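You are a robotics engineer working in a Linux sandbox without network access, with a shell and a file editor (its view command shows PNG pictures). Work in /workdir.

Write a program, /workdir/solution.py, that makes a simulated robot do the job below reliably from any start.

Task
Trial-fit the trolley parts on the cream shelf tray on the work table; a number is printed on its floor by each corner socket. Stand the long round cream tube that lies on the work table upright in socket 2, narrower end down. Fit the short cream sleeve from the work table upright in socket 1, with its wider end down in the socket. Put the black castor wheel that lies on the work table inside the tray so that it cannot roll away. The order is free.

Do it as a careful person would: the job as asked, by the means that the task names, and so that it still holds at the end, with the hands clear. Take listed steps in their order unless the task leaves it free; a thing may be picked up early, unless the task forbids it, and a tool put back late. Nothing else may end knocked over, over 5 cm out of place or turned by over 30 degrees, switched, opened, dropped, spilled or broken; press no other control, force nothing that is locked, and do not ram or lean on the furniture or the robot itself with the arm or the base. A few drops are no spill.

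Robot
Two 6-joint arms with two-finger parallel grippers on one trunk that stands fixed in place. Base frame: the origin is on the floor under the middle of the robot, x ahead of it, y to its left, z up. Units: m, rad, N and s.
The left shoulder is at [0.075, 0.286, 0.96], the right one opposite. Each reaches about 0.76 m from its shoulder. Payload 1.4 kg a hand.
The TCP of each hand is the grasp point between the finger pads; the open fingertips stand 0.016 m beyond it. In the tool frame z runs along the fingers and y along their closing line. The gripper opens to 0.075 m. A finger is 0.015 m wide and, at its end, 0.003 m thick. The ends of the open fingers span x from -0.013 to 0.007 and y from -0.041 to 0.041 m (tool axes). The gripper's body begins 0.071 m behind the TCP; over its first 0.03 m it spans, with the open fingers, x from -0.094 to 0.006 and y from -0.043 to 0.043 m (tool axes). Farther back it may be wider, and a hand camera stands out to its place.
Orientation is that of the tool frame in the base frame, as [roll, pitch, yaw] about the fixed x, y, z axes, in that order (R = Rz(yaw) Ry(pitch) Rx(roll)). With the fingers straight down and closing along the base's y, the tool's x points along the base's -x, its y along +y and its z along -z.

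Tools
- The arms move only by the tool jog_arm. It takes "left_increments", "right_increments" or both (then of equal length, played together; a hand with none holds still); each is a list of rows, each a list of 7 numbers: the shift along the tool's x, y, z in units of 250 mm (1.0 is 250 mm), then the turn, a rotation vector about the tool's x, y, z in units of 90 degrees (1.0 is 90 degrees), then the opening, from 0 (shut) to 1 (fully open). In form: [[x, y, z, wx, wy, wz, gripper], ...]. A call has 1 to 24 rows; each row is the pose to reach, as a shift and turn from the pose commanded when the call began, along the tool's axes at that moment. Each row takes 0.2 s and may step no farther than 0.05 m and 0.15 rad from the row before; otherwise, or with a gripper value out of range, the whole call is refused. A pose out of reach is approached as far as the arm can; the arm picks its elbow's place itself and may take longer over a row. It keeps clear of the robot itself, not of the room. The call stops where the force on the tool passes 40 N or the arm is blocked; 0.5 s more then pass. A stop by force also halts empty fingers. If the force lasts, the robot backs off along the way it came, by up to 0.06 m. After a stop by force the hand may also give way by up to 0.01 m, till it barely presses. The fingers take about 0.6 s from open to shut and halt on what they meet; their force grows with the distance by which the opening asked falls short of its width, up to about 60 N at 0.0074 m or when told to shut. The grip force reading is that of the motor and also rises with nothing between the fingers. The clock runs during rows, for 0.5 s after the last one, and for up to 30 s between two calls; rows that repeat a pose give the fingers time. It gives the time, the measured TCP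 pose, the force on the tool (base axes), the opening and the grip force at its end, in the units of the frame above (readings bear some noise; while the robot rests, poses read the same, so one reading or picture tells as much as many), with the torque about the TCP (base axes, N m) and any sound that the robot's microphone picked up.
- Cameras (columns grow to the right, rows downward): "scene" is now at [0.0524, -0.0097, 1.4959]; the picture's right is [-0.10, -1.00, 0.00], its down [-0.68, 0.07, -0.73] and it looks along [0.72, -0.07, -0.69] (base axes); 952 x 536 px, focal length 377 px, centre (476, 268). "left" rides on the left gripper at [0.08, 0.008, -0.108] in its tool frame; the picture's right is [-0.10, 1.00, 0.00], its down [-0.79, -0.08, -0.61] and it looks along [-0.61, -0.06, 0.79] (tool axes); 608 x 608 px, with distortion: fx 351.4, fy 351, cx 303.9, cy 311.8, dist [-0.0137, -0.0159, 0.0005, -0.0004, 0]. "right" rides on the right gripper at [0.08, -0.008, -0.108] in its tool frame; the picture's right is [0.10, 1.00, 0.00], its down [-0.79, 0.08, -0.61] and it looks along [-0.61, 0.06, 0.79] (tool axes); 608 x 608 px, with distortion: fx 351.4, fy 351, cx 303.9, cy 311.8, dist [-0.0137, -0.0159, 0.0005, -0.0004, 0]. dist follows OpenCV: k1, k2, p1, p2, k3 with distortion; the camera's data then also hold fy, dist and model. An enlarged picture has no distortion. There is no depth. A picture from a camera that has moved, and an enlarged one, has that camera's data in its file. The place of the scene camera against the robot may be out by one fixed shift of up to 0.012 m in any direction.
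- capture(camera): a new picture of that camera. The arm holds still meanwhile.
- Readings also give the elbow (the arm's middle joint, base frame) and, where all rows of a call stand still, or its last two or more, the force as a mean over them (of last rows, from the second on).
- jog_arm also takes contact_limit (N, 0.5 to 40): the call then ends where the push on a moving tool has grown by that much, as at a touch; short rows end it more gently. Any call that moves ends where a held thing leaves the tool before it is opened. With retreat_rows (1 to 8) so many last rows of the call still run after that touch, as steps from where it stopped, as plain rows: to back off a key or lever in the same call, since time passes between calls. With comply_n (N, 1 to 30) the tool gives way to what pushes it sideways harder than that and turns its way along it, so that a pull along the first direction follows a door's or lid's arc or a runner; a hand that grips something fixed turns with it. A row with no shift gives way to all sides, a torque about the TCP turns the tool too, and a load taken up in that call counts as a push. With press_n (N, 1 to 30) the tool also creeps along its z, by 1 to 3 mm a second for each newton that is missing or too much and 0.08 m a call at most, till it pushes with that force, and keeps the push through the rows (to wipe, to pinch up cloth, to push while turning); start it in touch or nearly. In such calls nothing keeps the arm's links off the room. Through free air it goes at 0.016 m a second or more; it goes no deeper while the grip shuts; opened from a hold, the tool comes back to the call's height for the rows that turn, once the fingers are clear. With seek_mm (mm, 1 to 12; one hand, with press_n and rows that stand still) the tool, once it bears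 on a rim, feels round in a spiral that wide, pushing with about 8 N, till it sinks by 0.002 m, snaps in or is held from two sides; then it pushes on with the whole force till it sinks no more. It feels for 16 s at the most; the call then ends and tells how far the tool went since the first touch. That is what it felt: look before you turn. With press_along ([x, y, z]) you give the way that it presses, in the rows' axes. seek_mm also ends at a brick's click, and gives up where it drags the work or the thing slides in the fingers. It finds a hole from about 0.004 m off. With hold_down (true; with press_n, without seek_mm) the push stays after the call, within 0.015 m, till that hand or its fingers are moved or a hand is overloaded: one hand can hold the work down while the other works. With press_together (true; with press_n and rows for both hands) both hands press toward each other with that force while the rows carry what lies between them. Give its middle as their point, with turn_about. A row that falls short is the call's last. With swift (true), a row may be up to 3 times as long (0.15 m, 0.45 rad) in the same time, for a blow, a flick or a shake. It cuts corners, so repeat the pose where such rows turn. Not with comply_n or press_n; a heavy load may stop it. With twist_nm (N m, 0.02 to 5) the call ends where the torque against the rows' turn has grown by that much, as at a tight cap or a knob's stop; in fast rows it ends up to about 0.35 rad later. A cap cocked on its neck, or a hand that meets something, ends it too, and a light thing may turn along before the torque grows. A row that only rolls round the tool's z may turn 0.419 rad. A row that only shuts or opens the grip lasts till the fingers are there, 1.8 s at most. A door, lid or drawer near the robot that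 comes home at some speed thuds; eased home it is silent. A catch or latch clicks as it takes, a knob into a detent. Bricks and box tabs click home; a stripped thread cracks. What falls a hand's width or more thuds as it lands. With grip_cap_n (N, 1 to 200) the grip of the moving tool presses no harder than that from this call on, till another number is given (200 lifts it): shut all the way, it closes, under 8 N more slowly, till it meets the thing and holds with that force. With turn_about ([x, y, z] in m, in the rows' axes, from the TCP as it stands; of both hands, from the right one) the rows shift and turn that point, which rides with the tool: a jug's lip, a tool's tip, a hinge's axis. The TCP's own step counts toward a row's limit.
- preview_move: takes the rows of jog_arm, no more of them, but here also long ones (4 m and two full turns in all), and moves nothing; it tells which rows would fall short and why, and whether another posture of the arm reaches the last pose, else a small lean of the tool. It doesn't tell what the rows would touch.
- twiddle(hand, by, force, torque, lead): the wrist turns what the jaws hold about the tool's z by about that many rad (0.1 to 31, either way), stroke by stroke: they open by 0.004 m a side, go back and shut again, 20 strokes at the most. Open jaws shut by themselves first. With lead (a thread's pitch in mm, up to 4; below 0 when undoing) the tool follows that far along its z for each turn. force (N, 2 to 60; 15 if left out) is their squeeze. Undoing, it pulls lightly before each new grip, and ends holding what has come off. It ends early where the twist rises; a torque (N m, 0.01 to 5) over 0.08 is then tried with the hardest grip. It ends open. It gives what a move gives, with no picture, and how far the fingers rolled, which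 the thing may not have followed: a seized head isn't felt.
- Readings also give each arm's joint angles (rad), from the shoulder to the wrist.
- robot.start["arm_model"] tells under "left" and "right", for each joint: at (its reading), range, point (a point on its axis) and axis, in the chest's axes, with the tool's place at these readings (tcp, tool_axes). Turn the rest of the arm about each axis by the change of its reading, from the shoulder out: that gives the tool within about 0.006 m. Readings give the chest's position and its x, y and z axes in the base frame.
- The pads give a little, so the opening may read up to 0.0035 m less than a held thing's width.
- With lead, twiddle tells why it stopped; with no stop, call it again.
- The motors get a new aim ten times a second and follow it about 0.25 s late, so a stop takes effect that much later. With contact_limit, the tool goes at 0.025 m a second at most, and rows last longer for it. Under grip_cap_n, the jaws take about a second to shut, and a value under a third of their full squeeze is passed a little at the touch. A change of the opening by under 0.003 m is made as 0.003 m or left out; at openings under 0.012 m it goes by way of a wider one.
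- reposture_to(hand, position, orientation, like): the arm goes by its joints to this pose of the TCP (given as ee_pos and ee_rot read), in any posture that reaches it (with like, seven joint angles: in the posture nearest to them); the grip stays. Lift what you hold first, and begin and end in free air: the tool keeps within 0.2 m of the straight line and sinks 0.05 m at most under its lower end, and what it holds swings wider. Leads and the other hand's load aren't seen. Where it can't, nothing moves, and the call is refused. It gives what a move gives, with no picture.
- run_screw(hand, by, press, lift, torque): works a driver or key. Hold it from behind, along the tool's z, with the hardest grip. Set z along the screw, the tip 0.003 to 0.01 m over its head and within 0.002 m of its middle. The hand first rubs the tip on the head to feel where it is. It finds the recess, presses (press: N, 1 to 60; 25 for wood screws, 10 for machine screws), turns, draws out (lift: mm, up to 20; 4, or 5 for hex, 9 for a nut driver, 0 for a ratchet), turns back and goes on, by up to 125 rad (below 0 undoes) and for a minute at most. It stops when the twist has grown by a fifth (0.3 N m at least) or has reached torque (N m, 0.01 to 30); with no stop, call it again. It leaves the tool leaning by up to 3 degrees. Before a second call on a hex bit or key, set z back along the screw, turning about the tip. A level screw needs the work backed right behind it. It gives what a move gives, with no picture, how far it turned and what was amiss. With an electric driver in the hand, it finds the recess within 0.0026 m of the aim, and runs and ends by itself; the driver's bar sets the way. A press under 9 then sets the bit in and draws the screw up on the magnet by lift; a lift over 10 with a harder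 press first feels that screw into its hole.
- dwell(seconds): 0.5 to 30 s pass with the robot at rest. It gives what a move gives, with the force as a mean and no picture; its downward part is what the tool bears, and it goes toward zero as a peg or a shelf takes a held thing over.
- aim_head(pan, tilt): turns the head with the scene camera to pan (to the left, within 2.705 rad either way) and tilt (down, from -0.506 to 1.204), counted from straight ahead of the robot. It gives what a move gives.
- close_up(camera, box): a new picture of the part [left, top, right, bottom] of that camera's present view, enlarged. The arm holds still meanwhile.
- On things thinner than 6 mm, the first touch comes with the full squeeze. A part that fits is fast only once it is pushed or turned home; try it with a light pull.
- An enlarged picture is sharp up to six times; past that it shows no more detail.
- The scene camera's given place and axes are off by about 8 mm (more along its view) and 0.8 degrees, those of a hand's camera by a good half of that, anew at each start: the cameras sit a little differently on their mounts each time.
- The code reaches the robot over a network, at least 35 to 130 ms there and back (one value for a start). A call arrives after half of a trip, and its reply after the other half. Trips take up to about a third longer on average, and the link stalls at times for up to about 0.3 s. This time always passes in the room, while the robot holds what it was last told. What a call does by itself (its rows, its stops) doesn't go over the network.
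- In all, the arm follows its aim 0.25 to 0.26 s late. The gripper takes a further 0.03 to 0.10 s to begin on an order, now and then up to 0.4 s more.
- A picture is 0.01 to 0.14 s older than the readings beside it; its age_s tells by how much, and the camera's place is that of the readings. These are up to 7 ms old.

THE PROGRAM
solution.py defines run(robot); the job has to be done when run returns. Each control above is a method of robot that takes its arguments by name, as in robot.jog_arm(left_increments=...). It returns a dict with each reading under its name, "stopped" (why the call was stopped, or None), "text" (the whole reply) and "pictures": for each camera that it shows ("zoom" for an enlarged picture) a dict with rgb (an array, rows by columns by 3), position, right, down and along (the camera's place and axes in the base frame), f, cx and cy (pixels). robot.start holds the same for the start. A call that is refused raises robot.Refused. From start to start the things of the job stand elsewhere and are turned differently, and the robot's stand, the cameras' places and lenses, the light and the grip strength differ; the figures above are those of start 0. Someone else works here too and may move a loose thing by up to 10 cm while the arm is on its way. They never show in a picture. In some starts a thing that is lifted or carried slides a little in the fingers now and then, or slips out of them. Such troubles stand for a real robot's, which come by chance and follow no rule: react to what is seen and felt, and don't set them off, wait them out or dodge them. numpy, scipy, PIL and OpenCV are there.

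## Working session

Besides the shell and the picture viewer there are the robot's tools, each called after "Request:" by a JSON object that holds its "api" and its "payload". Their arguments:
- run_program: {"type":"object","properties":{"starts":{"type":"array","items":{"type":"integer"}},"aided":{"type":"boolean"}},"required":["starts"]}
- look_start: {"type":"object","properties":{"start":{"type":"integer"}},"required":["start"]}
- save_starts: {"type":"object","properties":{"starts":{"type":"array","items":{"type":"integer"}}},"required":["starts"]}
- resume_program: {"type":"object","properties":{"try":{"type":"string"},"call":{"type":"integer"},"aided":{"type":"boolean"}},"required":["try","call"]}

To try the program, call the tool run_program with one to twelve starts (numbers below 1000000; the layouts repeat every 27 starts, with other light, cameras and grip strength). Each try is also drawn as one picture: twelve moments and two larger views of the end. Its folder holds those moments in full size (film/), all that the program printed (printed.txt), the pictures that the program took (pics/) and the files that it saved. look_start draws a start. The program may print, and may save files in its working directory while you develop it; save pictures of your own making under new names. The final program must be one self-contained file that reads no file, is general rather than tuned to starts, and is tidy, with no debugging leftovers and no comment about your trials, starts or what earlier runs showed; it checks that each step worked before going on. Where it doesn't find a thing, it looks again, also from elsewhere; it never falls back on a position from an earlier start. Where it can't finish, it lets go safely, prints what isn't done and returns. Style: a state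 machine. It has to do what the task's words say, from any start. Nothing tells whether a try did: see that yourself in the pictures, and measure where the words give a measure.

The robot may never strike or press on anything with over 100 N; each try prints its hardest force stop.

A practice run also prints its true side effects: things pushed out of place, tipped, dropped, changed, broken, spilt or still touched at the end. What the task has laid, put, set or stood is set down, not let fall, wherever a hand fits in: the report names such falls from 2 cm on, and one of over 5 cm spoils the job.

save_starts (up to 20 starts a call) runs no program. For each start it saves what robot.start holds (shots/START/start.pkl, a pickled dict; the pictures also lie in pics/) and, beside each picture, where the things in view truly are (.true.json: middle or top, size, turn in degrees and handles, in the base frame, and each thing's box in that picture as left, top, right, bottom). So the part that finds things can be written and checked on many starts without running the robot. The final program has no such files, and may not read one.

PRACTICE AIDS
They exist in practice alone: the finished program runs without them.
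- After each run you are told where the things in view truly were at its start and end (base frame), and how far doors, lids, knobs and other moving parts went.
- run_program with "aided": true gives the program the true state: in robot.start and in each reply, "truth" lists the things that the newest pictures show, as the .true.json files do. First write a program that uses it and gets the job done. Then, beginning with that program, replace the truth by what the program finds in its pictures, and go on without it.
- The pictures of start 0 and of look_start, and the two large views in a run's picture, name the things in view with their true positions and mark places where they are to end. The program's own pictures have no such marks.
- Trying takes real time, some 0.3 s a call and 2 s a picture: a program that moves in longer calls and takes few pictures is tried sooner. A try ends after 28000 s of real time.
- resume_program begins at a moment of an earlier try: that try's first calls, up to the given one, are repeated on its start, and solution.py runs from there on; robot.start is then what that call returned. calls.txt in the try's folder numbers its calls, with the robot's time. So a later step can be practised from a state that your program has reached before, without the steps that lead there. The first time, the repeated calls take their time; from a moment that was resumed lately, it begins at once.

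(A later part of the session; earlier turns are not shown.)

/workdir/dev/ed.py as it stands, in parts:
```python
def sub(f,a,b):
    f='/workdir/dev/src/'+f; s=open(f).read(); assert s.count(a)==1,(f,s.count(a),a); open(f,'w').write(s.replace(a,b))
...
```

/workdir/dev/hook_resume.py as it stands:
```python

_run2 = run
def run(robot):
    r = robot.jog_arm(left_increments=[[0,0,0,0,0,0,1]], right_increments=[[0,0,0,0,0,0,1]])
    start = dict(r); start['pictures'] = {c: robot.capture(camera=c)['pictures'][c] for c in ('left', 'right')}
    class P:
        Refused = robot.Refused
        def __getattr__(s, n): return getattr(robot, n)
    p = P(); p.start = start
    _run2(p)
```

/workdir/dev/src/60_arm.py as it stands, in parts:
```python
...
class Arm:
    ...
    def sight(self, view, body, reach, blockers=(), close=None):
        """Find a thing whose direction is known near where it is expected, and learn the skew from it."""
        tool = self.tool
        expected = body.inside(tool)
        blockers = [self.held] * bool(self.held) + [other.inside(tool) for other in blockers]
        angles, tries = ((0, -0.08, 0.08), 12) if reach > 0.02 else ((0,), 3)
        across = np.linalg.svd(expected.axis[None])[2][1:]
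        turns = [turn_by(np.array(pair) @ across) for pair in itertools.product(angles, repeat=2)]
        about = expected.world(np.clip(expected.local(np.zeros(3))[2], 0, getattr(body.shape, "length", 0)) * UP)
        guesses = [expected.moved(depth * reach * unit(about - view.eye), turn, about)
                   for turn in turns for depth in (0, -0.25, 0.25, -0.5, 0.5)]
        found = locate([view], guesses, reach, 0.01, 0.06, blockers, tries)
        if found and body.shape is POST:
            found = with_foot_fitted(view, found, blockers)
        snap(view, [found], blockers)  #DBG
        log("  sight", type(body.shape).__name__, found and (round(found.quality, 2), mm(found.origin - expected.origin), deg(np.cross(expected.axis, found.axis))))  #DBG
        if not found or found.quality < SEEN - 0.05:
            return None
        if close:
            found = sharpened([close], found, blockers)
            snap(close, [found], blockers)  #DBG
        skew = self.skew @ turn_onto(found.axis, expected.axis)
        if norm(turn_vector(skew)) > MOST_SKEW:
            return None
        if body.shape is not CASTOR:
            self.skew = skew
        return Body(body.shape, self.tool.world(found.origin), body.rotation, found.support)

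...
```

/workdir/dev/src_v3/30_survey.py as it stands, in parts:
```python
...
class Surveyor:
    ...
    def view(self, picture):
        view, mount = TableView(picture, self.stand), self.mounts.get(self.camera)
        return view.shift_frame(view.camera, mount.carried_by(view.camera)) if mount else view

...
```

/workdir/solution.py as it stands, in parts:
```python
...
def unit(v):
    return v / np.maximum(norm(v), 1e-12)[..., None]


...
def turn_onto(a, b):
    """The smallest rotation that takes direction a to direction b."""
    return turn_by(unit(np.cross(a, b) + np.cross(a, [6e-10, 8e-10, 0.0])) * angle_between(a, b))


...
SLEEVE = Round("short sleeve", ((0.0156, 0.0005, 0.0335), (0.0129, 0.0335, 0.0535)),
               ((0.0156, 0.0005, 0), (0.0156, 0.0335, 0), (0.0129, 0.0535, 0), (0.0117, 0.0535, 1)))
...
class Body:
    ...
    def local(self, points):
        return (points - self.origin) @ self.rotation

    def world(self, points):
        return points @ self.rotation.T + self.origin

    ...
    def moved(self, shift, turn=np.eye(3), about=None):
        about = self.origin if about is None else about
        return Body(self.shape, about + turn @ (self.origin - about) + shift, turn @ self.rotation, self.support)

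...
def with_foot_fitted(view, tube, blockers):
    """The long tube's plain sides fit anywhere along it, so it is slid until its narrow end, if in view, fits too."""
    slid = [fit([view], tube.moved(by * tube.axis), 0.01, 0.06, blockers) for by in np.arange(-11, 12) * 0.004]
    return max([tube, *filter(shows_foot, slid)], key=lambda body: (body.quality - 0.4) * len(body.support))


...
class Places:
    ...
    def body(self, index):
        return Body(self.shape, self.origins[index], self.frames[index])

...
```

```bash
cd /workdir/dev; cat src/20_vision.py; cat ed.py
```

```text
# ---------------------------------------------------------------- pictures and edge fitting

RAY_STEPS = np.geomspace(0.0006, 0.1, 22)
WINDOWS = (0.003, 0.002, 0.0012, 0.0008, 0.0005)  # how far edges are sought in each round of a fit
FINE_WINDOWS = (0.001, 0.0006, 0.0004, 0.0003, 0.0002)
SEEN, SURE = 0.52, 0.68  # qualities from which a fit counts, and from which no better one is sought


class View:
    """One picture with the camera's geometry."""

    def __init__(self, picture):
        self.rgb = np.asarray(picture["rgb"])[..., :3].astype(np.float32)
        u, _, vt = np.linalg.svd(np.array([picture[k] for k in ("right", "down", "along")], float))
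        self.axes = u @ vt
        self.eye = np.array(picture["position"], float)
        self.focal = np.array([picture["f"], picture.get("fy", picture["f"])], float)
        self.centre = np.array([picture["cx"], picture["cy"]], float) - 0.5
        self.dist = np.array(picture.get("dist", np.zeros(5)), float)
        self.size = np.array(self.rgb.shape[1::-1])
        self.cache = {}

    def shift_frame(self, old, new):
        """Move the camera as it goes along with a frame from one place to another."""
        self.eye = new.world(old.local(self.eye))
        self.axes = self.axes @ old.rotation @ new.rotation.T
        return self

    @property
    def camera(self):
        return pose(self.eye, self.axes.T)

    def project(self, points):
        local = (np.asarray(points) - self.eye) @ self.axes.T
        flat = local[..., :2] / np.maximum(local[..., 2:], 1e-3)
        x, y = flat[..., 0], flat[..., 1]
        r2 = np.minimum(x * x + y * y, 2.0)
        k1, k2, p1, p2, k3 = self.dist
        gain = 1 + r2 * (k1 + r2 * (k2 + r2 * k3))
        bent = np.stack([x * gain + 2 * p1 * x * y + p2 * (r2 + 2 * x * x),
                         y * gain + 2 * p2 * x * y + p1 * (r2 + 2 * y * y)], -1)
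        return bent * self.focal + self.centre

    def ray(self, pixel):
        """Direction through a pixel, scaled to unit depth."""
        flat = (np.asarray(pixel, float) - self.centre) / self.focal
        r2 = np.sum(flat * flat, -1, keepdims=True)
        flat = flat / (1 + r2 * (self.dist[0] + r2 * self.dist[1]))
        return flat @ self.axes[:2] + self.axes[2]

    def on_level(self, pixel, height):
        ray = self.ray(pixel)
        return self.eye + ray * ((height - self.eye[2]) / np.minimum(ray[..., 2:], -1e-3))

    def depth(self, point):
        return (point - self.eye) @ self.axes[2]

    def pixels_per_metre(self, point):
        return self.focal[0] / max(self.depth(point), 0.03)

    def shows(self, points):
        pixels = self.project(points)
        return np.all((pixels >= 3) & (pixels < self.size - 3), -1) & (self.depth(points) > 0.02)

    def tones(self, blur):
        """Brightness and two colour differences, smoothed."""
        key = ("tones", round(blur, 1))
        if key not in self.cache:
            mix = np.array([[0.33, 0.5, 0.17], [0.8, 0.0, -0.8], [0.6, -0.6, 0.0]], np.float32)
            self.cache[key] = cv2.GaussianBlur(self.rgb @ mix.T, (0, 0), key[1])
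        return self.cache[key]

    def edge_maps(self, step):
        """For 16 directions, how clearly an edge runs across them, on a grid of `step` pixels."""
        key = ("edges", step)
        if key not in self.cache:
            tones = self.tones(0.6 * step + 0.3)[::step, ::step]
            level = tones[..., :1] + 25
            gx = cv2.Sobel(tones, cv2.CV_32F, 1, 0, scale=0.125) / level
            gy = cv2.Sobel(tones, cv2.CV_32F, 0, 1, scale=0.125) / level
            whole = np.sqrt((gx * gx + gy * gy).sum(-1)) + 0.015
            plain, rising = [], []
            for angle in np.arange(16) * np.pi / 8:
                across = gx * np.float32(np.cos(angle)) + gy * np.float32(np.sin(angle))
                size = np.sqrt((across * across).sum(-1))
                ahead, behind = (cv2.warpAffine(size, np.array([[1, 0, s * np.cos(angle)], [0, 1, s * np.sin(angle)]]),
                                                size.shape[::-1], borderMode=cv2.BORDER_REPLICATE) for s in (-2.5, 2.5))
                clear = np.maximum(size - 0.8 * np.minimum(ahead, behind), 0) / whole * (size / whole)
                plain.append(clear)
                rising.append(clear * (across[..., 0] > 0))
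            self.cache[key] = plain, rising
        return self.cache[key]


class HandView(View):
    """A picture from a hand's camera in the tool frame; the gripper hides what lies behind it."""
    BODY = np.array(list(itertools.product((-0.094, 0.007), (-0.075, 0.075), (-0.06, -0.09))))

    def __init__(self, picture, camera, gap):
        super().__init__(picture)
        self.eye, self.axes, self.gap = camera.origin, camera.rotation.T, gap
        fingers = [np.vstack([outline, outline[[0, -1]] - 0.025 * UP]) for outline in Fingers(gap).outlines]
        self.behind_fingers, self.behind_body = self.cover(fingers), self.cover([self.BODY])

    def cover(self, solids):
        mask = np.zeros(self.rgb.shape[:2], np.uint8)
        for corners in solids:
            hull = cv2.convexHull(self.project(corners).astype(np.int32))
            cv2.fillConvexPoly(mask, hull, 1)
            cv2.polylines(mask, [hull], True, 1, int(0.003 * self.pixels_per_metre(np.zeros(3))))
        return mask > 0

    def shows(self, points):
        u, v = np.clip(self.project(points), 0, self.size - 1).astype(int).T
        aside = np.abs(points[:, 1]) > self.gap / 2 - 0.003
        return super().shows(points) & ~self.behind_body[v, u] & ~(self.behind_fingers[v, u] & aside)


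def sample(image, pixels):
    pixels = pixels.astype(np.float32)
    return cv2.remap(image, pixels[..., 0], pixels[..., 1], cv2.INTER_LINEAR, borderMode=cv2.BORDER_REPLICATE)


def visible_edges(view, body, blockers=()):
    """Edge points of a body that the camera can see: place, pixel, normal, polarity and group."""
    eye = body.local(view.eye)
    points, tangents, polarity, group = body.shape.edges(eye)
    points, tangents = body.world(points), tangents @ body.rotation.T
    pixels = view.project(points)
    along = view.project(points + 1e-4 * tangents) - pixels
    length = np.linalg.norm(along, axis=1)
    keep = view.shows(points) & (length > 0.15e-4 * view.pixels_per_metre(body.origin))
    rays = points[:, None] + unit(view.eye - points)[:, None] * RAY_STEPS[:, None]
    keep &= body.distance(rays).min(1) > -2e-4
    for other in blockers:
        keep &= other.distance(rays).min(1) > 1e-3
    normals = np.stack([-along[:, 1], along[:, 0]], 1) / np.maximum(length, 1e-9)[:, None]
    return points[keep], pixels[keep], normals[keep], polarity[keep], group[keep]


def match(view, guesses, reach, blockers=(), grain=0.0015, level=False):
    """Slide the outline of each guess over the picture by up to `reach` metres; best first.

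    A guess keeps its distance from the camera, or with `level` its height.
    """
    outlines = [(guess, *visible_edges(view, guess, blockers)) for guess in guesses]
    outlines = [outline for outline in outlines if len(outline[1]) >= 12]
    if not outlines:
        return []
    scale = view.pixels_per_metre(outlines[0][1].mean(0))
    step = int(np.clip(round(scale * grain), 1, 4))
    n = int(np.ceil(reach * scale / step))
    maps = [[cv2.copyMakeBorder(m, n, n + 1, n, n + 1, cv2.BORDER_CONSTANT, value=0.15) for m in kind]
            for kind in view.edge_maps(step)]
    offsets = np.arange(-n, n + 1) / n
    pull = 0.04 * (offsets[:, None] ** 2 + offsets ** 2).astype(np.float32)
    found = []
    for guess, points, pixels, normals, polarity, group in outlines:
        turn = np.arctan2(normals[:, 1], normals[:, 0]) + np.pi * (polarity < 0)
        bins = np.round(turn * 8 / np.pi).astype(int) % 16
        weights = 1 / np.sqrt(np.bincount(group)[group] + 4.0)
        total = np.zeros_like(pull)
        for (u, v), b, signed, w in zip(np.round(pixels / step).astype(int), bins, polarity != 0, weights):
            cv2.scaleAdd(maps[int(signed)][b][v:v + 2 * n + 1, u:u + 2 * n + 1], w, total, total)
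        total = total / weights.sum() - pull
        v, u = np.unravel_index(total.argmax(), total.shape)
        middle = points.mean(0)
        pixel = view.project(middle) + step * np.array([u - n, v - n])
        there = view.on_level(pixel, middle[2]) if level else view.eye + view.ray(pixel) * view.depth(middle)
        found.append((float(total[v, u]), guess.moved(there - middle)))
    return [body for _, body in sorted(found, key=lambda item: -item[0])]


def find_edges(view, pixels, normals, polarity, window):
    """Offset along each normal to the likeliest edge within `window` pixels, and its contrast."""
    blur = float(np.clip(window / 5, 0.7, 3.0))
    offsets = np.linspace(-1.3 * window - 1, 1.3 * window + 1, 41)
    spacing = offsets[1] - offsets[0]
    line = pixels[:, None] + normals[:, None] * offsets[:, None]
    tangent = normals[:, None, ::-1] * [1, -1]
    profile = sum(sample(view.tones(blur), line + t * tangent) for t in (-2.4, -1.2, 0, 1.2, 2.4)) / 5
    slope = np.gradient(profile, spacing, axis=1)
    size = np.linalg.norm(slope, axis=2)
    size = np.where(polarity[:, None] * slope[..., 0] < 0, 0.2 * size, size)
    peak = (size[:, 1:-1] >= size[:, :-2]) & (size[:, 1:-1] > size[:, 2:])
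    rating = peak * size[:, 1:-1] * np.exp(-(offsets[1:-1] / window) ** 2)
    rows, best = np.arange(len(pixels)), rating.argmax(1) + 1
    before, at, after = (size[rows, best + d] for d in (-1, 0, 1))
    vertex = 0.5 * (before - after) / np.minimum(before - 2 * at + after, -1e-6)
    offset = offsets[best] + spacing * np.clip(vertex, -1, 1)
    contrast = (rating.max(1) > 0) * (at - 0.7 * np.quantile(size, 0.25, axis=1))
    return offset, contrast * 2.5 * np.hypot(blur, 0.7) / (profile[rows, best, 0] + 25)


def fit(views, body, shift_sd, turn_sd, blockers=(), windows=WINDOWS):
    """Move a body until its edges lie on those in the pictures. Sets its `support` per edge group."""
    prior = 1 / np.concatenate([np.broadcast_to(shift_sd, 3), np.broadcast_to(turn_sd, 3)]) ** 2
    body, travelled = replace(body, support={}), np.zeros(6)
    for window in windows:
        rows = []
        for view in views:
            points, pixels, normals, polarity, group = visible_edges(view, body, blockers)
            if len(points) == 0:
                continue
            wide = max(max(window, 2 * body.shape.play) * view.pixels_per_metre(points.mean(0)), 1.5)
            offset, contrast = find_edges(view, pixels, normals, polarity, wide)
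            nudged = view.project(points[:, None] + 1e-5 * np.eye(3))
            slide = np.sum((nudged - pixels[:, None]) * normals[:, None], -1) / 1e-5
            jacobian = np.hstack([slide, np.cross(points - body.origin, slide)])
            rows.append((jacobian / wide, offset / wide, contrast, group))
        if not rows:
            break
        jacobian, offset, contrast, group = (np.concatenate(column) for column in zip(*rows))
        trust = contrast ** 2 / (contrast ** 2 + 1.5 * body.shape.faint ** 2)
        change = np.zeros(6)
        for width in (1.0, 0.6, 0.35, 0.25):
            miss = offset - jacobian @ change
            weight = trust / (1 + (miss / width) ** 2) / 0.7 ** 2
            change = np.linalg.solve(jacobian.T @ (jacobian * weight[:, None]) + np.diag(prior),
                                     jacobian.T @ (weight * offset) - prior * travelled)
        travelled += change
        body = body.moved(change[:3], turn_by(change[3:]))
        hit = np.clip(contrast / body.shape.faint, 0, 1) ** 2 * np.exp(-((offset - jacobian @ change) / 0.5) ** 2)
        hit *= min(len(hit) / 60, 1)
        body.support = {int(g): float(hit[group == g].mean()) for g in np.unique(group) if (group == g).sum() >= 4}
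    return body


def sharpened(views, body, blockers):
    """A found body fitted more finely to an enlarged picture."""
    return replace(fit(views, body, 0.003, 0.03, blockers, FINE_WINDOWS), support=body.support)


def shows_foot(tube):
    return max(tube.support.get(group, 0) for group in POST_FOOT) > 0.4


def with_foot_fitted(view, tube, blockers):
    """The long tube's plain sides fit anywhere along it, so it is slid until its narrow end, if in view, fits too."""
    slid = [fit([view], tube.moved(by * tube.axis), 0.01, 0.06, blockers) for by in np.arange(-11, 12) * 0.004]
    return max([tube, *filter(shows_foot, slid)], key=lambda body: (body.quality - 0.4) * len(body.support))


def best_of(bodies, least=0.0):
    return max((body for body in bodies if body and body.quality > least), key=lambda body: body.quality, default=None)


def locate(views, guesses, reach, shift_sd, turn_sd, blockers=(), tries=4, grain=0.0015, level=False):
    """Match the guesses in the first picture and fit them to all: the likeliest `tries`, then on until one is sure."""
    best = None
    for count, body in enumerate(match(views[0], guesses, reach, blockers, grain, level), 1):
        best = best_of([best, fit(views, body, shift_sd, turn_sd, blockers)])
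        if count >= tries and best and best.quality > SURE:
            break
    return best


def sub(f,a,b):
    f='/workdir/dev/src/'+f; s=open(f).read(); assert s.count(a)==1,(f,s.count(a),a); open(f,'w').write(s.replace(a,b))
def block(f,a,b,new):
    f='/workdir/dev/src/'+f; s=open(f).read(); i=s.index(a); j=s.index(b,i+1) if b else len(s); open(f,'w').write(s[:i]+new+s[j:])
```

```bash
cd /workdir/dev; python - <<'E'
from ed import *
sub('60_arm.py','''            found = with_foot_fitted(view, found, blockers)
''','''            found = with_foot_fitted(view, found, blockers)
        if found and body.shape is SLEEVE and abs(unit(about - view.eye) @ expected.axis) > 0.98:
            top = found.world(expected.local(about))  # seen end on, it tells nothing of its direction
            found = found.moved(0, turn_onto(found.axis, expected.axis), top)
''')
E
cd ..; dev/build.sh; cat dev/hook_resume.py >> solution.py; cat dev/src/30_survey.py
```

```text
2080 ../solution.py
# ---------------------------------------------------------------- the survey with the head camera

CELL = 0.004
GRID = np.dstack([*np.meshgrid(np.arange(0.0, 1.3, CELL), np.arange(-1.0, 1.0, CELL))])
DIGIT_PLACE = np.array([0.131, 0.216, FLOOR - RIM])
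DIGIT_STROKES = {  # in millimetres
    1: [(-4.5, 4.3), (0, 7.5), (0, -7.3), (-5, -7.3), (5.3, -7.3)],
    2: [(-4.3, 4), (-3, 6.8), (0, 7.5), (3.2, 6.6), (4.2, 4), (3, 1), (-4.5, -6), (-4.5, -7.3), (5, -7.3)],
    3: [(-4.3, 4.6), (-2.5, 7), (1, 7.4), (4, 5.5), (3.5, 2), (-0.5, 0.3), (3.8, -1.3), (4.5, -4.7), (2, -7.3),
        (-2, -7.3), (-4.7, -4.5)],
    4: [(3, -8), (3, 7.5), (1.5, 7.5), (-5.5, -3.5), (6, -3.5)],
}
REST_LEANS = {SLEEVE: (0, np.pi / 2, np.pi), CASTOR: (0, 0.25, 0.5, 0.8, 1.15, np.pi / 2)}
AHEAD = (np.abs(GRID[..., 0] - 0.55) < 0.3) & (np.abs(GRID[..., 1]) < 0.7)
NEARBY = np.hypot(GRID[..., 0], np.abs(GRID[..., 1]) - 0.3) < 1.0


def at_height(flat, height):
    return np.concatenate([flat, np.full((*flat.shape[:-1], 1), height)], -1)


def on_grid(values, points):
    """The values of the grid's cells under points."""
    cells = np.clip(np.round((points[..., :2] - GRID[0, 0]) / CELL), 0, np.array(values.shape[::-1]) - 1).astype(int)
    return values[cells[..., 1], cells[..., 0]]


def grown(mask, by):
    """A mask on the grid widened by `by` metres, or narrowed if that is negative."""
    size = 2 * round(abs(by) / CELL) + 1
    kernel = cv2.getStructuringElement(cv2.MORPH_ELLIPSE, (size, size))
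    return (cv2.dilate if by > 0 else cv2.erode)(mask.astype(np.uint8), kernel) > 0


def oblongs(evidence, length, width, count, least):
    """Middles and headings of the oblongs that the evidence on the grid fills best, with little around them."""
    half = np.ceil((np.hypot(length, width) / 2 + 0.03) / CELL)
    x, y = np.meshgrid(*[np.arange(-half, half + 1) * CELL] * 2)
    headings = circle(int(600 * abs(length - width)) + 2) / 2
    scores = []
    for heading in headings:
        c, s = np.cos(heading), np.sin(heading)
        beyond = np.maximum(np.abs(x * c + y * s) - length / 2, np.abs(y * c - x * s) - width / 2)
        inner, around = beyond < 0, (beyond > 0.012) & (beyond < 0.028)
        kernel = inner / inner.sum() - around / around.sum()
        scores.append(cv2.filter2D(evidence.astype(np.float32), -1, kernel, borderType=cv2.BORDER_REPLICATE))
    best, which = np.max(scores, 0) * NEARBY, np.argmax(scores, 0)
    found = []
    while len(found) < count and best.max() > least:
        cell = np.unravel_index(best.argmax(), best.shape)
        found.append((GRID[cell], headings[which[cell]]))
        best[norm(GRID - GRID[cell]) < 0.05] = 0
    return found


def digit_scores(view, tray, corner):
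    """How like each digit the print by a socket is, whichever way up it stands."""
    span = np.arange(-36, 37) * 0.0005
    middle = DIGIT_PLACE * np.append(np.sign(Tray.CORNERS[corner, :2]), 1)
    points = tray.world(at_height(np.dstack(np.meshgrid(span, -span)), 0) + middle)
    ink = -sample(view.tones(1.0)[..., 0], view.project(points))
    scores = {}
    for digit, stroke in DIGIT_STROKES.items():
        drawn = np.zeros((45, 45), np.float32)
        cv2.polylines(drawn, [np.round(np.multiply(stroke, (2, -2)) + 22).astype(np.int32)], False, 1.0, 5)
        drawn = cv2.GaussianBlur(drawn, (0, 0), 1.0)
        scores[digit] = max(cv2.matchTemplate(ink, np.rot90(drawn, k).copy(), cv2.TM_CCOEFF_NORMED).max()
                            for k in range(4))
    return scores


class TopView:
    """A wide picture laid out on the grid, sorted by colour against that of the cells in `table`."""

    def __init__(self, view, table=AHEAD):
        points = at_height(GRID, TABLE + 0.02)
        colours, shown = sample(cv2.GaussianBlur(view.rgb, (0, 0), 0.6), view.project(points)), view.shows(points)
        usual = np.median(colours[shown & table if (shown & table).any() else shown], 0)
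        logs = np.log((colours + 6) / (usual + 6))
        light, warmth, green = logs.mean(2), logs[..., 0] - logs[..., 2], logs[..., 1] - logs[..., 0]
        yellowish = (warmth > 0.09) & (warmth < 0.6) & (green > -0.25) & (light > -0.6)
        overexposed = np.median(colours, 2) > max(240, (np.median(usual) + 255) / 2)
        self.cream = shown & (yellowish | overexposed | (light > 0.3))
        dark = (shown & (light < -0.6)).astype(np.uint8)
        beam = cv2.morphologyEx(dark, cv2.MORPH_OPEN, np.ones((int(0.12 / CELL) | 1, 1), np.uint8)) > 0
        self.stand = grown(beam & (GRID[..., 0] < 0.22), CELL)  # the cells that the robot's stand hides
        self.dark = grown(grown((dark > 0) & ~self.stand, 0.008), -0.008)
        self.bare = shown & ~overexposed & (np.abs(warmth) < 0.09) & (np.abs(green) < 0.09) & (np.abs(light) < 0.5)


class TableView(View):
    """A picture in the base frame, in which the robot's stand hides what lies behind some cells of the grid."""

    def __init__(self, picture, stand):
        super().__init__(picture)
        self.stand = stand

    def shows(self, points):
        return super().shows(points) & ~on_grid(self.stand, self.on_level(self.project(points), TABLE + 0.02))


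@dataclass
class Scene:
    """What one survey found: the tray, the corner of each number, the parts, and the bare table on the grid."""
    tray: Body
    corners: dict
    parts: dict
    bare: np.ndarray

    def socket(self, number):
        return socket_of(self.tray, self.corners[number])

    def others(self, shape):
        return [self.tray] + [body for key, body in self.parts.items() if key is not shape]

    def rides(self, body):
        return self.tray.shape.outline(self.tray.local(body.origin)) < 0.01

    def with_tray_at(self, tray):
        parts = {shape: body.inside(self.tray).carried_by(tray) if self.rides(body) else body
                 for shape, body in self.parts.items()}
        return replace(self, tray=tray, parts=parts)


class Surveyor:
    """Finds the tray, its numbers and the parts. The level tray also shows how the head camera's mount is off."""

    def __init__(self, robot):
        self.robot = robot
        self.camera = self.wide = self.stand = self.tray = self.corners = None
        self.mounts = {}  # where each camera truly is, seen from where it is said to be
        self.refuted = []  # sightings of parts that a hand's camera didn't bear out from close by
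        self.zooms = {}

    def view(self, picture):
        view, mount = TableView(picture, self.stand), self.mounts.get(self.camera)
        return view.shift_frame(view.camera, mount.carried_by(view.camera)) if mount else view

    def capture(self, camera):
        picture = self.robot.capture(camera=camera)["pictures"][camera]
        self.camera, self.zooms, self.stand = camera, {}, np.zeros_like(AHEAD)
        self.wide = self.view(picture)
        return picture

    def zoom(self, point, wider=1.0):
        half = wider * np.array([80, 45] if self.camera == "scene" else [100, 100])
        middle = np.clip(self.wide.project(point), half, self.wide.size - half - 1).astype(int)
        box = tuple(int(v) for v in (*(middle - half), *(middle + half)))
        box = next((taken for taken in self.zooms if np.abs(np.subtract(taken, box)).max() <= 12), box)
        if box not in self.zooms:
            self.zooms[box] = self.robot.close_up(camera=self.camera, box=list(box))["pictures"]["zoom"]
        return self.view(self.zooms[box])

    def survey(self, pan, tilt, last):
        """Look at the table with the head; `last` is the scene as it was last known. None if the tray isn't seen."""
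        self.robot.aim_head(pan=pan, tilt=tilt)
        picture = self.capture("scene")
        if not self.find_tray():
            return None
        self.wide = self.view(picture)
        top, tray_area = TopView(self.wide), self.tray_area()
        self.stand, expected = top.stand, last.with_tray_at(self.tray).parts if last else {}
        parts = self.find_parts({}, top.dark, top.cream & ~tray_area, expected, SEEN)
        bare = top.bare | tray_area
        for body in parts.values():
            bare |= self.area_of(body, 0.02)
        return Scene(self.tray, self.corners, parts, grown(grown(bare, 0.008), -0.008))

    def search(self, arm, scene):
        """The parts of a scene, with those added that a hand's camera finds from where it is."""
        picture = self.capture(arm.name)
        self.mounts[arm.name] = arm.camera.carried_by(arm.tool).inside(View(picture).camera)
        self.wide = self.view(picture)
        tray_area = self.tray_area()
        top = TopView(self.wide, scene.bare & ~tray_area)
        self.stand, near = top.stand, grown(scene.bare, 0.06) & (norm(GRID - self.wide.eye[:2]) < 0.65)
        return self.find_parts(scene.parts, top.dark & near, top.cream & near & ~tray_area, {}, SURE)

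    def find_parts(self, known, dark, cream, expected, least):
        parts = dict(known)
        for shape, evidence in ((CASTOR, dark), (POST, cream), (SLEEVE, cream)):
            if shape is SLEEVE and POST in parts:
                evidence = evidence & ~self.area_of(parts[POST], 0.006)
            blockers = [self.tray, *parts.values()]
            body = shape not in parts and self.find_part(shape, evidence, expected.get(shape), blockers, least)
            if body:
                parts[shape] = self.toward_stem(body) if shape is CASTOR and body.lean < 0.2 else body
        return parts

    def find_tray(self):
        found = oblongs(TopView(self.wide).cream, 0.58, 0.4, 1, 0.15)
        if not found:
            return False
        (middle, heading), = found
        guess = Body(Tray(), np.append(middle, RIM), turn_about(2, heading - np.pi / 2))
        if self.tray and guess.rotation[:, 0] @ self.tray.rotation[:, 0] < 0:
            guess = guess.moved(0, turn_about(2, np.pi))
        first = "scene" not in self.mounts
        slack = 1.0 if first else 0.05
        spread = np.array([0.03, 0.03, 0.015 * slack, 0.02 * slack, 0.02 * slack, 0.1])
        views = [self.zoom(place - 0.015 * UP) for place in guess.world(Tray.CORNERS)]
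        sockets = [locate([view], [socket_of(guess, i)], 0.055, 0.003 + 0.007 * first, 0.005, level=True)
                   for i, view in enumerate(views)]
        log("   sockets", [s and round(s.quality, 2) for s in sockets], lvl=2)  #DBG
        seen = {i: socket for i, socket in enumerate(sockets) if socket and socket.quality > 0.3}
        tray = None
        for count in (4, 3) if first else (4, 3, 2):
            for corners in itertools.combinations(seen, count):
                if not tray or tray.quality < 0.6:
                    rough = self.tray_on(guess, {i: seen[i] for i in corners}, spread)
                    tray = best_of([tray, fit(views, rough, spread[:3], spread[3:])], 0.4)
        if not tray:
            return False
        if not self.corners and not self.read_numbers(views, tray):
            return False
        level = tray.moved(0, turn_onto(tray.axis, UP), self.wide.eye if first else None)
        self.tray = level.moved((RIM - level.origin[2]) * UP)
        if first:
            given = self.wide.camera
            self.mounts["scene"] = given.inside(tray).carried_by(self.tray).inside(given)
        return True

    def tray_on(self, guess, sockets, spread):
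        """The tray moved so that its sockets lie in the directions in which they were seen."""
        bearings = unit(np.array([socket.origin for socket in sockets.values()]) - self.wide.eye)

        def misses(x):
            places = guess.moved(x[:3], turn_by(x[3:])).world(Tray.CORNERS[list(sockets)])
            return np.append((unit(places - self.wide.eye) - bearings) / 0.0005, x / spread)

        x = least_squares(misses, np.zeros(6), x_scale=spread).x
        return guess.moved(x[:3], turn_by(x[3:]))

    def read_numbers(self, views, tray):
        scores = [digit_scores(view, tray, corner) for corner, view in enumerate(views)]
        orders = sorted((sum(own[digit] for own, digit in zip(scores, order)), order)
                        for order in itertools.permutations(DIGIT_STROKES))
        if orders[-1][0] > max(2.4, orders[-2][0] + 0.1):
            self.corners = {digit: corner for corner, digit in enumerate(orders[-1][1])}
        return bool(self.corners)

    def seen_at(self, height):
        """The points at a height that the camera sees in each cell of the grid."""
        rays = at_height(GRID, TABLE + 0.02) - self.wide.eye
        return self.wide.eye + rays * (height - self.wide.eye[2]) / rays[..., 2:]

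    def tray_area(self):
        outlines = [Tray().outline(self.tray.local(self.seen_at(height))) for height in (TABLE, RIM)]
        return np.minimum(*outlines) < 0.026

    def area_of(self, body, margin):
        rays = unit(self.seen_at(TABLE) - self.wide.eye)
        gaps = [norm(np.cross(rays, ball - self.wide.eye)) for ball in body.world(body.shape.spine)]
        return np.min(gaps, 0) < body.shape.radius + margin

    def find_part(self, shape, evidence, expected, blockers, least):
        best = self.find_seated(shape, blockers) if shape in SOCKET_NUMBER else None
        if best and expected and norm(best.origin - expected.origin) < 0.015:
            return best
        for bodies in self.sightings(shape, evidence, expected, blockers):
            best = best_of([best, *(body for body in bodies if self.rests(body) and not self.is_refuted(body))])
            log("   cand", shape.name, [(round(b.quality, 2), self.rests(b)) for b in sorted(bodies, key=lambda b: -b.quality)[:2]], lvl=2)  #DBG
            if best and best.quality > (0.55 if expected and norm(best.origin - expected.origin) < 0.01 else SURE):
                break
        return best_of([best], least)

    def find_seated(self, shape, blockers):
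        """A tube in its socket, unless the empty socket fits better. The sleeve leaves much of that in view."""
        socket = socket_of(self.tray, self.corners[SOCKET_NUMBER[shape]])
        views = [self.zoom(socket.origin)]
        empty = fit(views, socket, 0.001, 0.005, blockers[1:], WINDOWS[2:])
        guesses = [seated(shape, socket, depth) for depth in (SOCKET_DEPTH, 0.015, 0.01)]
        return best_of((fit(views, guess, 0.002, 0.02, blockers, WINDOWS[1:]) for guess in guesses),
                       max(empty.quality - 0.22 * (shape is SLEEVE), 0.3))

    def toward_stem(self, castor):
        """A castor that lies flat is given a slight lean toward its stem, as it has when it rests on that."""
        guesses = [Body(STEM, castor.origin + side * STEM_OFFSET * frame[:, 1], frame)
                   for frame in leaning(circle(48), np.pi / 2) for side in (-1, 1)]
        view, blockers = self.zoom(castor.origin), [castor, self.tray]
        matches = match(view, guesses, 0.002, blockers, grain=0.001)[:12]
        stem = best_of(fit([view], body, 0.002, 0.05, blockers, WINDOWS[2:]) for body in matches)
        x, y, _ = stem.world(STEM.spine[-1]) - castor.origin if stem else castor.axis
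        return replace(castor, rotation=leaning(np.arctan2(y, x), 0.01))

    def rests(self, body):
        """Whether a body touches the table or the tray without sinking into them."""
        skin = body.world(body.shape.skin)
        clearance = min(self.tray.distance(skin).min(), skin[:, 2].min() - TABLE)
        return abs(clearance - 0.002) < (0.008 if self.camera == "scene" else 0.03)

    def is_refuted(self, body):
        return sum(other.shape is body.shape and norm(other.origin - body.origin) < 0.025 for other in self.refuted) > 1

    def sightings(self, shape, evidence, expected, blockers):
        """Fits where the part was last known, and wherever the wide picture hints at it."""
        if expected:
            yield self.examine([expected], blockers)
        size = (0.34, 0.036) if shape is POST else (0.045, 0.045)
        for middle, heading in itertools.chain(oblongs(evidence, *size, 5, 0.2), self.scan_tray(shape, blockers[1:])):
            spot = np.append(middle, TABLE + 0.02)
            if shape is POST:
                yield [body for turn in (0, np.pi) for body in self.examine(self.lying(spot, heading + turn), blockers)]
            else:
                yield self.examine(self.resting(shape, spot), blockers)

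    def scan_tray(self, shape, parts):
        """Middles and headings at which a tube's outline fits best in the tray, where its colour doesn't show it."""
        if shape is CASTOR:
            return
        view, guesses, taken = self.zoom(self.tray.origin, 2.6), [], []
        for x, y in itertools.product(np.linspace(-0.15, 0.15, 6), np.linspace(-0.24, 0.24, 9)):
            spot = self.tray.world(np.array([x, y, FLOOR + 0.025 - RIM]))
            guesses += self.resting(shape, spot) if shape is SLEEVE else [
                Body(POST, spot - POST.length / 2 * frame[:, 2], frame) for frame in leaning(circle(80) / 2, np.pi / 2)]
        for body in match(view, guesses, 0.035, grain=0.0025, level=True):
            spine = body.world(shape.spine)
            on_wall = np.abs(Tray().outline(self.tray.local(spine)) - Tray.WALL) < 0.015
            is_new = all(other.distance(spine).mean() > 0.012 + other.shape.bulge for other in parts + taken)
            if on_wall.mean() < 0.5 and is_new:
                taken.append(body)
                yield self.wide.on_level(self.wide.project(spine.mean(0)), TABLE + 0.02)[:2], body.heading
            if len(taken) == 5:
                return

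    def resting(self, shape, spot):
        """Guesses at a small part, in all the ways it can rest."""
        ground = ground_under(self.tray, spot)
        guesses = [Body(shape, spot * FLAT + (ground + rest_height(shape, lean)) * UP, leaning(heading, lean))
                   for lean in REST_LEANS[shape] for heading in circle(1 + int(24 * np.sin(lean)))]
        return [body.moved((spot - body.world(shape.spine).mean(0)) * FLAT) for body in guesses]

    def lying(self, spot, heading):
        """Guesses at the long tube, lying flat, propped up at one end, or across the tray's rim."""
        guesses = []
        for slope, rise in ((0, 0), (-0.1, 0.017), (0.1, 0.017), (-0.2, 0.034), (0.2, 0.034), (0, 0.043)):
            middle = self.wide.on_level(self.wide.project(spot), spot[2] + rise)
            frames = leaning(heading + np.array([0, -0.03, 0.03]), np.pi / 2 - slope)
            guesses += [Body(POST, middle - POST.length / 2 * frame[:, 2], frame) for frame in frames]
        return guesses

    def examine(self, guesses, blockers):
        """Fit the likeliest guesses in an enlarged picture; for the long tube, in one of each end."""
        spine = guesses[0].world(guesses[0].shape.spine)
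        if guesses[0].shape is not POST:
            view = self.zoom(spine.mean(0))
            matches = match(view, guesses, 0.035, blockers, level=True)[:8] + guesses[:1]
            return [fit([view], body, (0.01, 0.01, 0.003), 0.1, blockers) for body in matches]
        views = [self.zoom(end) for end in spine[[0, -1]]]
        matches = match(views[0], guesses, 0.05, blockers, level=True)[:4] + guesses[:1]
        return [fit(views, fit(views[:1], body, 0.01, 0.05, blockers), 0.01, 0.05, blockers, (0.008, 0.005, *WINDOWS))
                for body in matches]
```

Request:
{"api": "resume_program", "payload": {"try": "042_start1025", "call": 61, "aided": true}}

```text
start 1025: the program ran to its end; ended at 725 s after 358 calls; force stops 0; side effects: none; picture: runs/048_start1025/film.png
truly, at the start (base frame, m): trolley post middle [0.452, -0.271, 0.777], turned -124.0 degrees; castor middle [0.296, -0.285, 0.768], turned 140.0 degrees; shelf tray top [0.518, 0.098, 0.771], turned 78.0 degrees; short sleeve middle [0.243, 0.399, 0.787], turned 135.0 degrees; shelf tray socket number 1 top [0.728, -0.116, 0.785], turned 78.0 degrees; castor wheel middle [0.273, -0.302, 0.799], turned to 57.9 degrees (shut 0.0, open 360.0); castor swivel middle [0.274, -0.3, 0.784], turned to -8.3 degrees (shut 0.0, open 360.0); castor wheel middle [0.263, -0.309, 0.778], turned to 58.6 degrees (shut 0.0, open 360.0); shelf tray middle [0.518, 0.098, 0.783], turned 78.0 degrees
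truly, at the end (base frame, m): trolley post middle [0.785, 0.238, 0.955], turned 4.0 degrees; shelf tray socket number 2 top [0.785, 0.238, 0.785], turned 85.0 degrees; castor middle [0.388, 0.124, 0.792], turned -135.0 degrees; shelf tray top [0.522, 0.094, 0.771], turned 85.0 degrees; short sleeve middle [0.757, -0.091, 0.811], turned -180.0 degrees; shelf tray socket number 1 top [0.757, -0.091, 0.785], turned 85.0 degrees
truly, parts that move: castor wheel turns from 0 (shut) to 360 (open) degrees: 57.9 at the start, 57.9 to 58.6 on the way, 58.6 at the end; castor swivel turns from 0 (shut) to 360 (open) degrees: -8.3 at the start, -9.4 to -8.3 on the way, -9.4 at the end; castor wheel turns from 0 (shut) to 360 (open) degrees: 59.3 at the start, 59.3 to 64 on the way, 64 at the end; castor wheel turns from 0 (shut) to 360 (open) degrees: 43.5 at the start, 43.5 to 49.3 on the way, 49.3 at the end; castor wheel turns from 0 (shut) to 360 (open) degrees: 43.5 at the start, 43.5 to 49.2 on the way, 49.2 at the end; castor wheel turns from 0 (shut) to 360 (open) degrees: 43.5 at the start, 43.5 to 49.2 on the way, 49.2 at the end; castor wheel turns from 0 (shut) to 360 (open) degrees: 43.5 at the start, 43.5 to 49.2 on the way, 49.2 at the end; castor wheel turns from 0 (shut) to 360 (open) degrees: 43.5 at the start, 43.5 to 49.2 on the way, 49.2 at the end
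pick: the long tube has slid to the fingertips
pick: the long tube left the fingers
All three parts are in place.
```

```bash
cd /workdir; grep -v '^\[[0-9]*\]\. ' runs/048_start1025/log.txt | cut -c1-170 | sed -n 38,62p; grep -n 'TROUBLE\|held\|move ' runs/048_start1025/log.txt | cut -c1-170 | tail -32
```

```text
[68]   off 0.08 [-0.9, 2.0, -0.9] [0.1, -0.1, 0.2]
[70]   sight Round (0.84, [1.7, 0.1, 1.2], [0.0, -0.0, 0.0])
[70]   off 0.035 [3.4, -0.7, 4.0] [0.1, 0.1, 0.1]
[72]   sight Round (0.69, [-2.7, -1.9, 5.2], [-0.0, -0.0, -0.0])
[72]   off 0.0 [-2.6, -1.8, 4.5] [0.1, 0.1, 0.1]
[74]   sight Round (0.66, [-0.0, -0.6, -0.0], [-0.0, -0.0, -0.0])
[74]   off 0.0 [-1.2, -1.6, 1.9] [0.1, -0.0, 0.3]
[78]   held (0.72, [-19.6, -0.1, 45.7], [-0.2, -0.3, -0.1]) 0.0294
[78] == SET_DOWN
[81]   held (0.72, [-21.3, 0.3, 44.2], [-0.2, -2.5, -0.1]) 0.0294
[82]   above [0.3, -1.5, 14.7] [-0.7, -1.0, 1.0]
[86]   down [1.2, -6.3, 9.4] [3.2, 1.5, -0.2]
[86] == RELEASE
[87]   release short sleeve ([0.36, 0.203, 0.799], 4)
[89]   released ([0.358, 0.205, 0.798], 0)
[90] == SURVEY
[110] tray [507.0, 95.7, 805.0] 78.0 0.87 {1: 0, 2: 1, 3: 2, 4: 3} from home [0.1, 1.5, 0.0] -0.3 true [0.518, 0.099, 0.771]
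[110]    castor wheel [387.5, 105.0, 793.9] q 0.73 lean 0.6 head 105.4 err [-10.5, -3.0, 1.9] None DONE 
[110]    short sleeve [347.2, 200.7, 796.8] q 0.56 lean 0.2 head 19.1 err [-10.8, -4.3, -1.2] 0  [-370.0, 318.4, -35.2]
[110]    trolley post [442.5, -274.6, 777.4] q 0.82 lean 90.3 head -33.7 err [-9.5, -3.6, 0.4] 90  [-484.8, -385.1, -26.8]
[110] == CHOOSE
[110] move short sleeve PICK right [0.05 0.01 0.94 0.2  1.  ] [717.2, -117.7, 785.0] [0.0, -0.2, -19.1] True
[110] == PICK
[115]   sight Round (0.7, [-21.0, -0.3, 4.6], [1.2, 0.7, -1.6])
[115]   off 0.08 [-15.8, 6.1, 7.2] [-1.8, -1.2, 0.4]
25:[21] move castor wheel PICK left [0.   0.   0.26 0.   1.  ] [390.0, 105.0, 792.0] [0.3, -0.5, -62.2] False
86:[63] move short sleeve PICK left [ 0.05  0.01 -0.52  0.6   0.  ] [355.0, 210.0, 770.5] [0.2, -0.3, -50.4] False
107:[78]   held (0.72, [-19.6, -0.1, 45.7], [-0.2, -0.3, -0.1]) 0.0294
112:[81]   held (0.72, [-21.3, 0.3, 44.2], [-0.2, -2.5, -0.1]) 0.0294
151:[110] move short sleeve PICK right [0.05 0.01 0.94 0.2  1.  ] [717.2, -117.7, 785.0] [0.0, -0.2, -19.1] True
178:[130]   held (0.81, [38.4, -0.6, 33.7], [0.2, 0.6, -0.3]) 0.0252
186:[134]   held (0.89, [38.6, -0.6, 33.6], [0.0, 0.1, -0.0]) 0.0252
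191:[137]   held (0.92, [37.9, -0.3, 34.5], [-0.2, -1.9, 0.3]) 0.0252
195:[140]   held (0.91, [38.1, -0.3, 34.4], [-0.1, 0.8, 0.1]) 0.0252
199:[143]   held (0.75, [38.2, -0.3, 33.9], [-0.2, 0.2, 0.2]) 0.0252
232:[166] move long tube SLIDE_TRAY left [0.06 0.   1.15 0.   1.  ] [490.0, 96.6, 805.0] [0.0, 0.0, 8.6] False
262:[191] move long tube PICK left [0.08 0.   2.3  0.5  0.  ] [285.0, 385.0, 777.5] [0.1, -0.3, 93.7] False
282:[206]   held (0.83, [70.1, 0.3, -39.4], [0.1, -3.3, 0.1]) 0.0338
286:[208]   held (0.8, [70.1, 0.3, -39.3], [0.0, 0.0, 0.0]) 0.0338
321:[233] move long tube PICK left [0.04 0.   2.09 1.5  0.  ] [320.0, 385.0, 777.5] [0.1, -0.1, 123.2] False
343:[249] TEXT stopped in row 8 (left hand): the held thing left the tool; the commanded pose is now the measured one
345:[249] TROUBLE the long tube left the fingers
365:[266] move long tube PICK left [0.08 0.   2.09 0.5  0.  ] [320.0, 350.0, 777.5] [0.1, -0.2, 108.7] False
385:[281]   held (0.73, [68.8, -0.2, -37.8], [-0.2, 0.4, -0.3]) 0.0341
391:[285]   held (0.83, [64.4, 0.7, -46.0], [0.4, 6.7, 0.6]) 0.0338
421:[307] move long tube PICK left [0.06 0.   1.22 0.   1.  ] [770.3, 235.2, 785.0] [59.1, -75.4, -59.0] True
438:[319]   held (0.9, [57.4, 0.3, 26.3], [0.0, 0.1, -0.1]) 0.0338
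447:[324]   held (0.88, [58.3, 0.5, 23.5], [-0.0, 2.3, 0.1]) 0.0338
452:[327]   held (0.86, [58.5, 0.5, 23.5], [-0.0, 0.5, 0.1]) 0.0338
456:[330]   held (0.82, [58.4, 0.4, 23.8], [0.0, -0.1, -0.0]) 0.0338
460:[333]   held (0.82, [58.4, 0.5, 23.5], [0.0, 0.0, -0.0]) 0.0338
```

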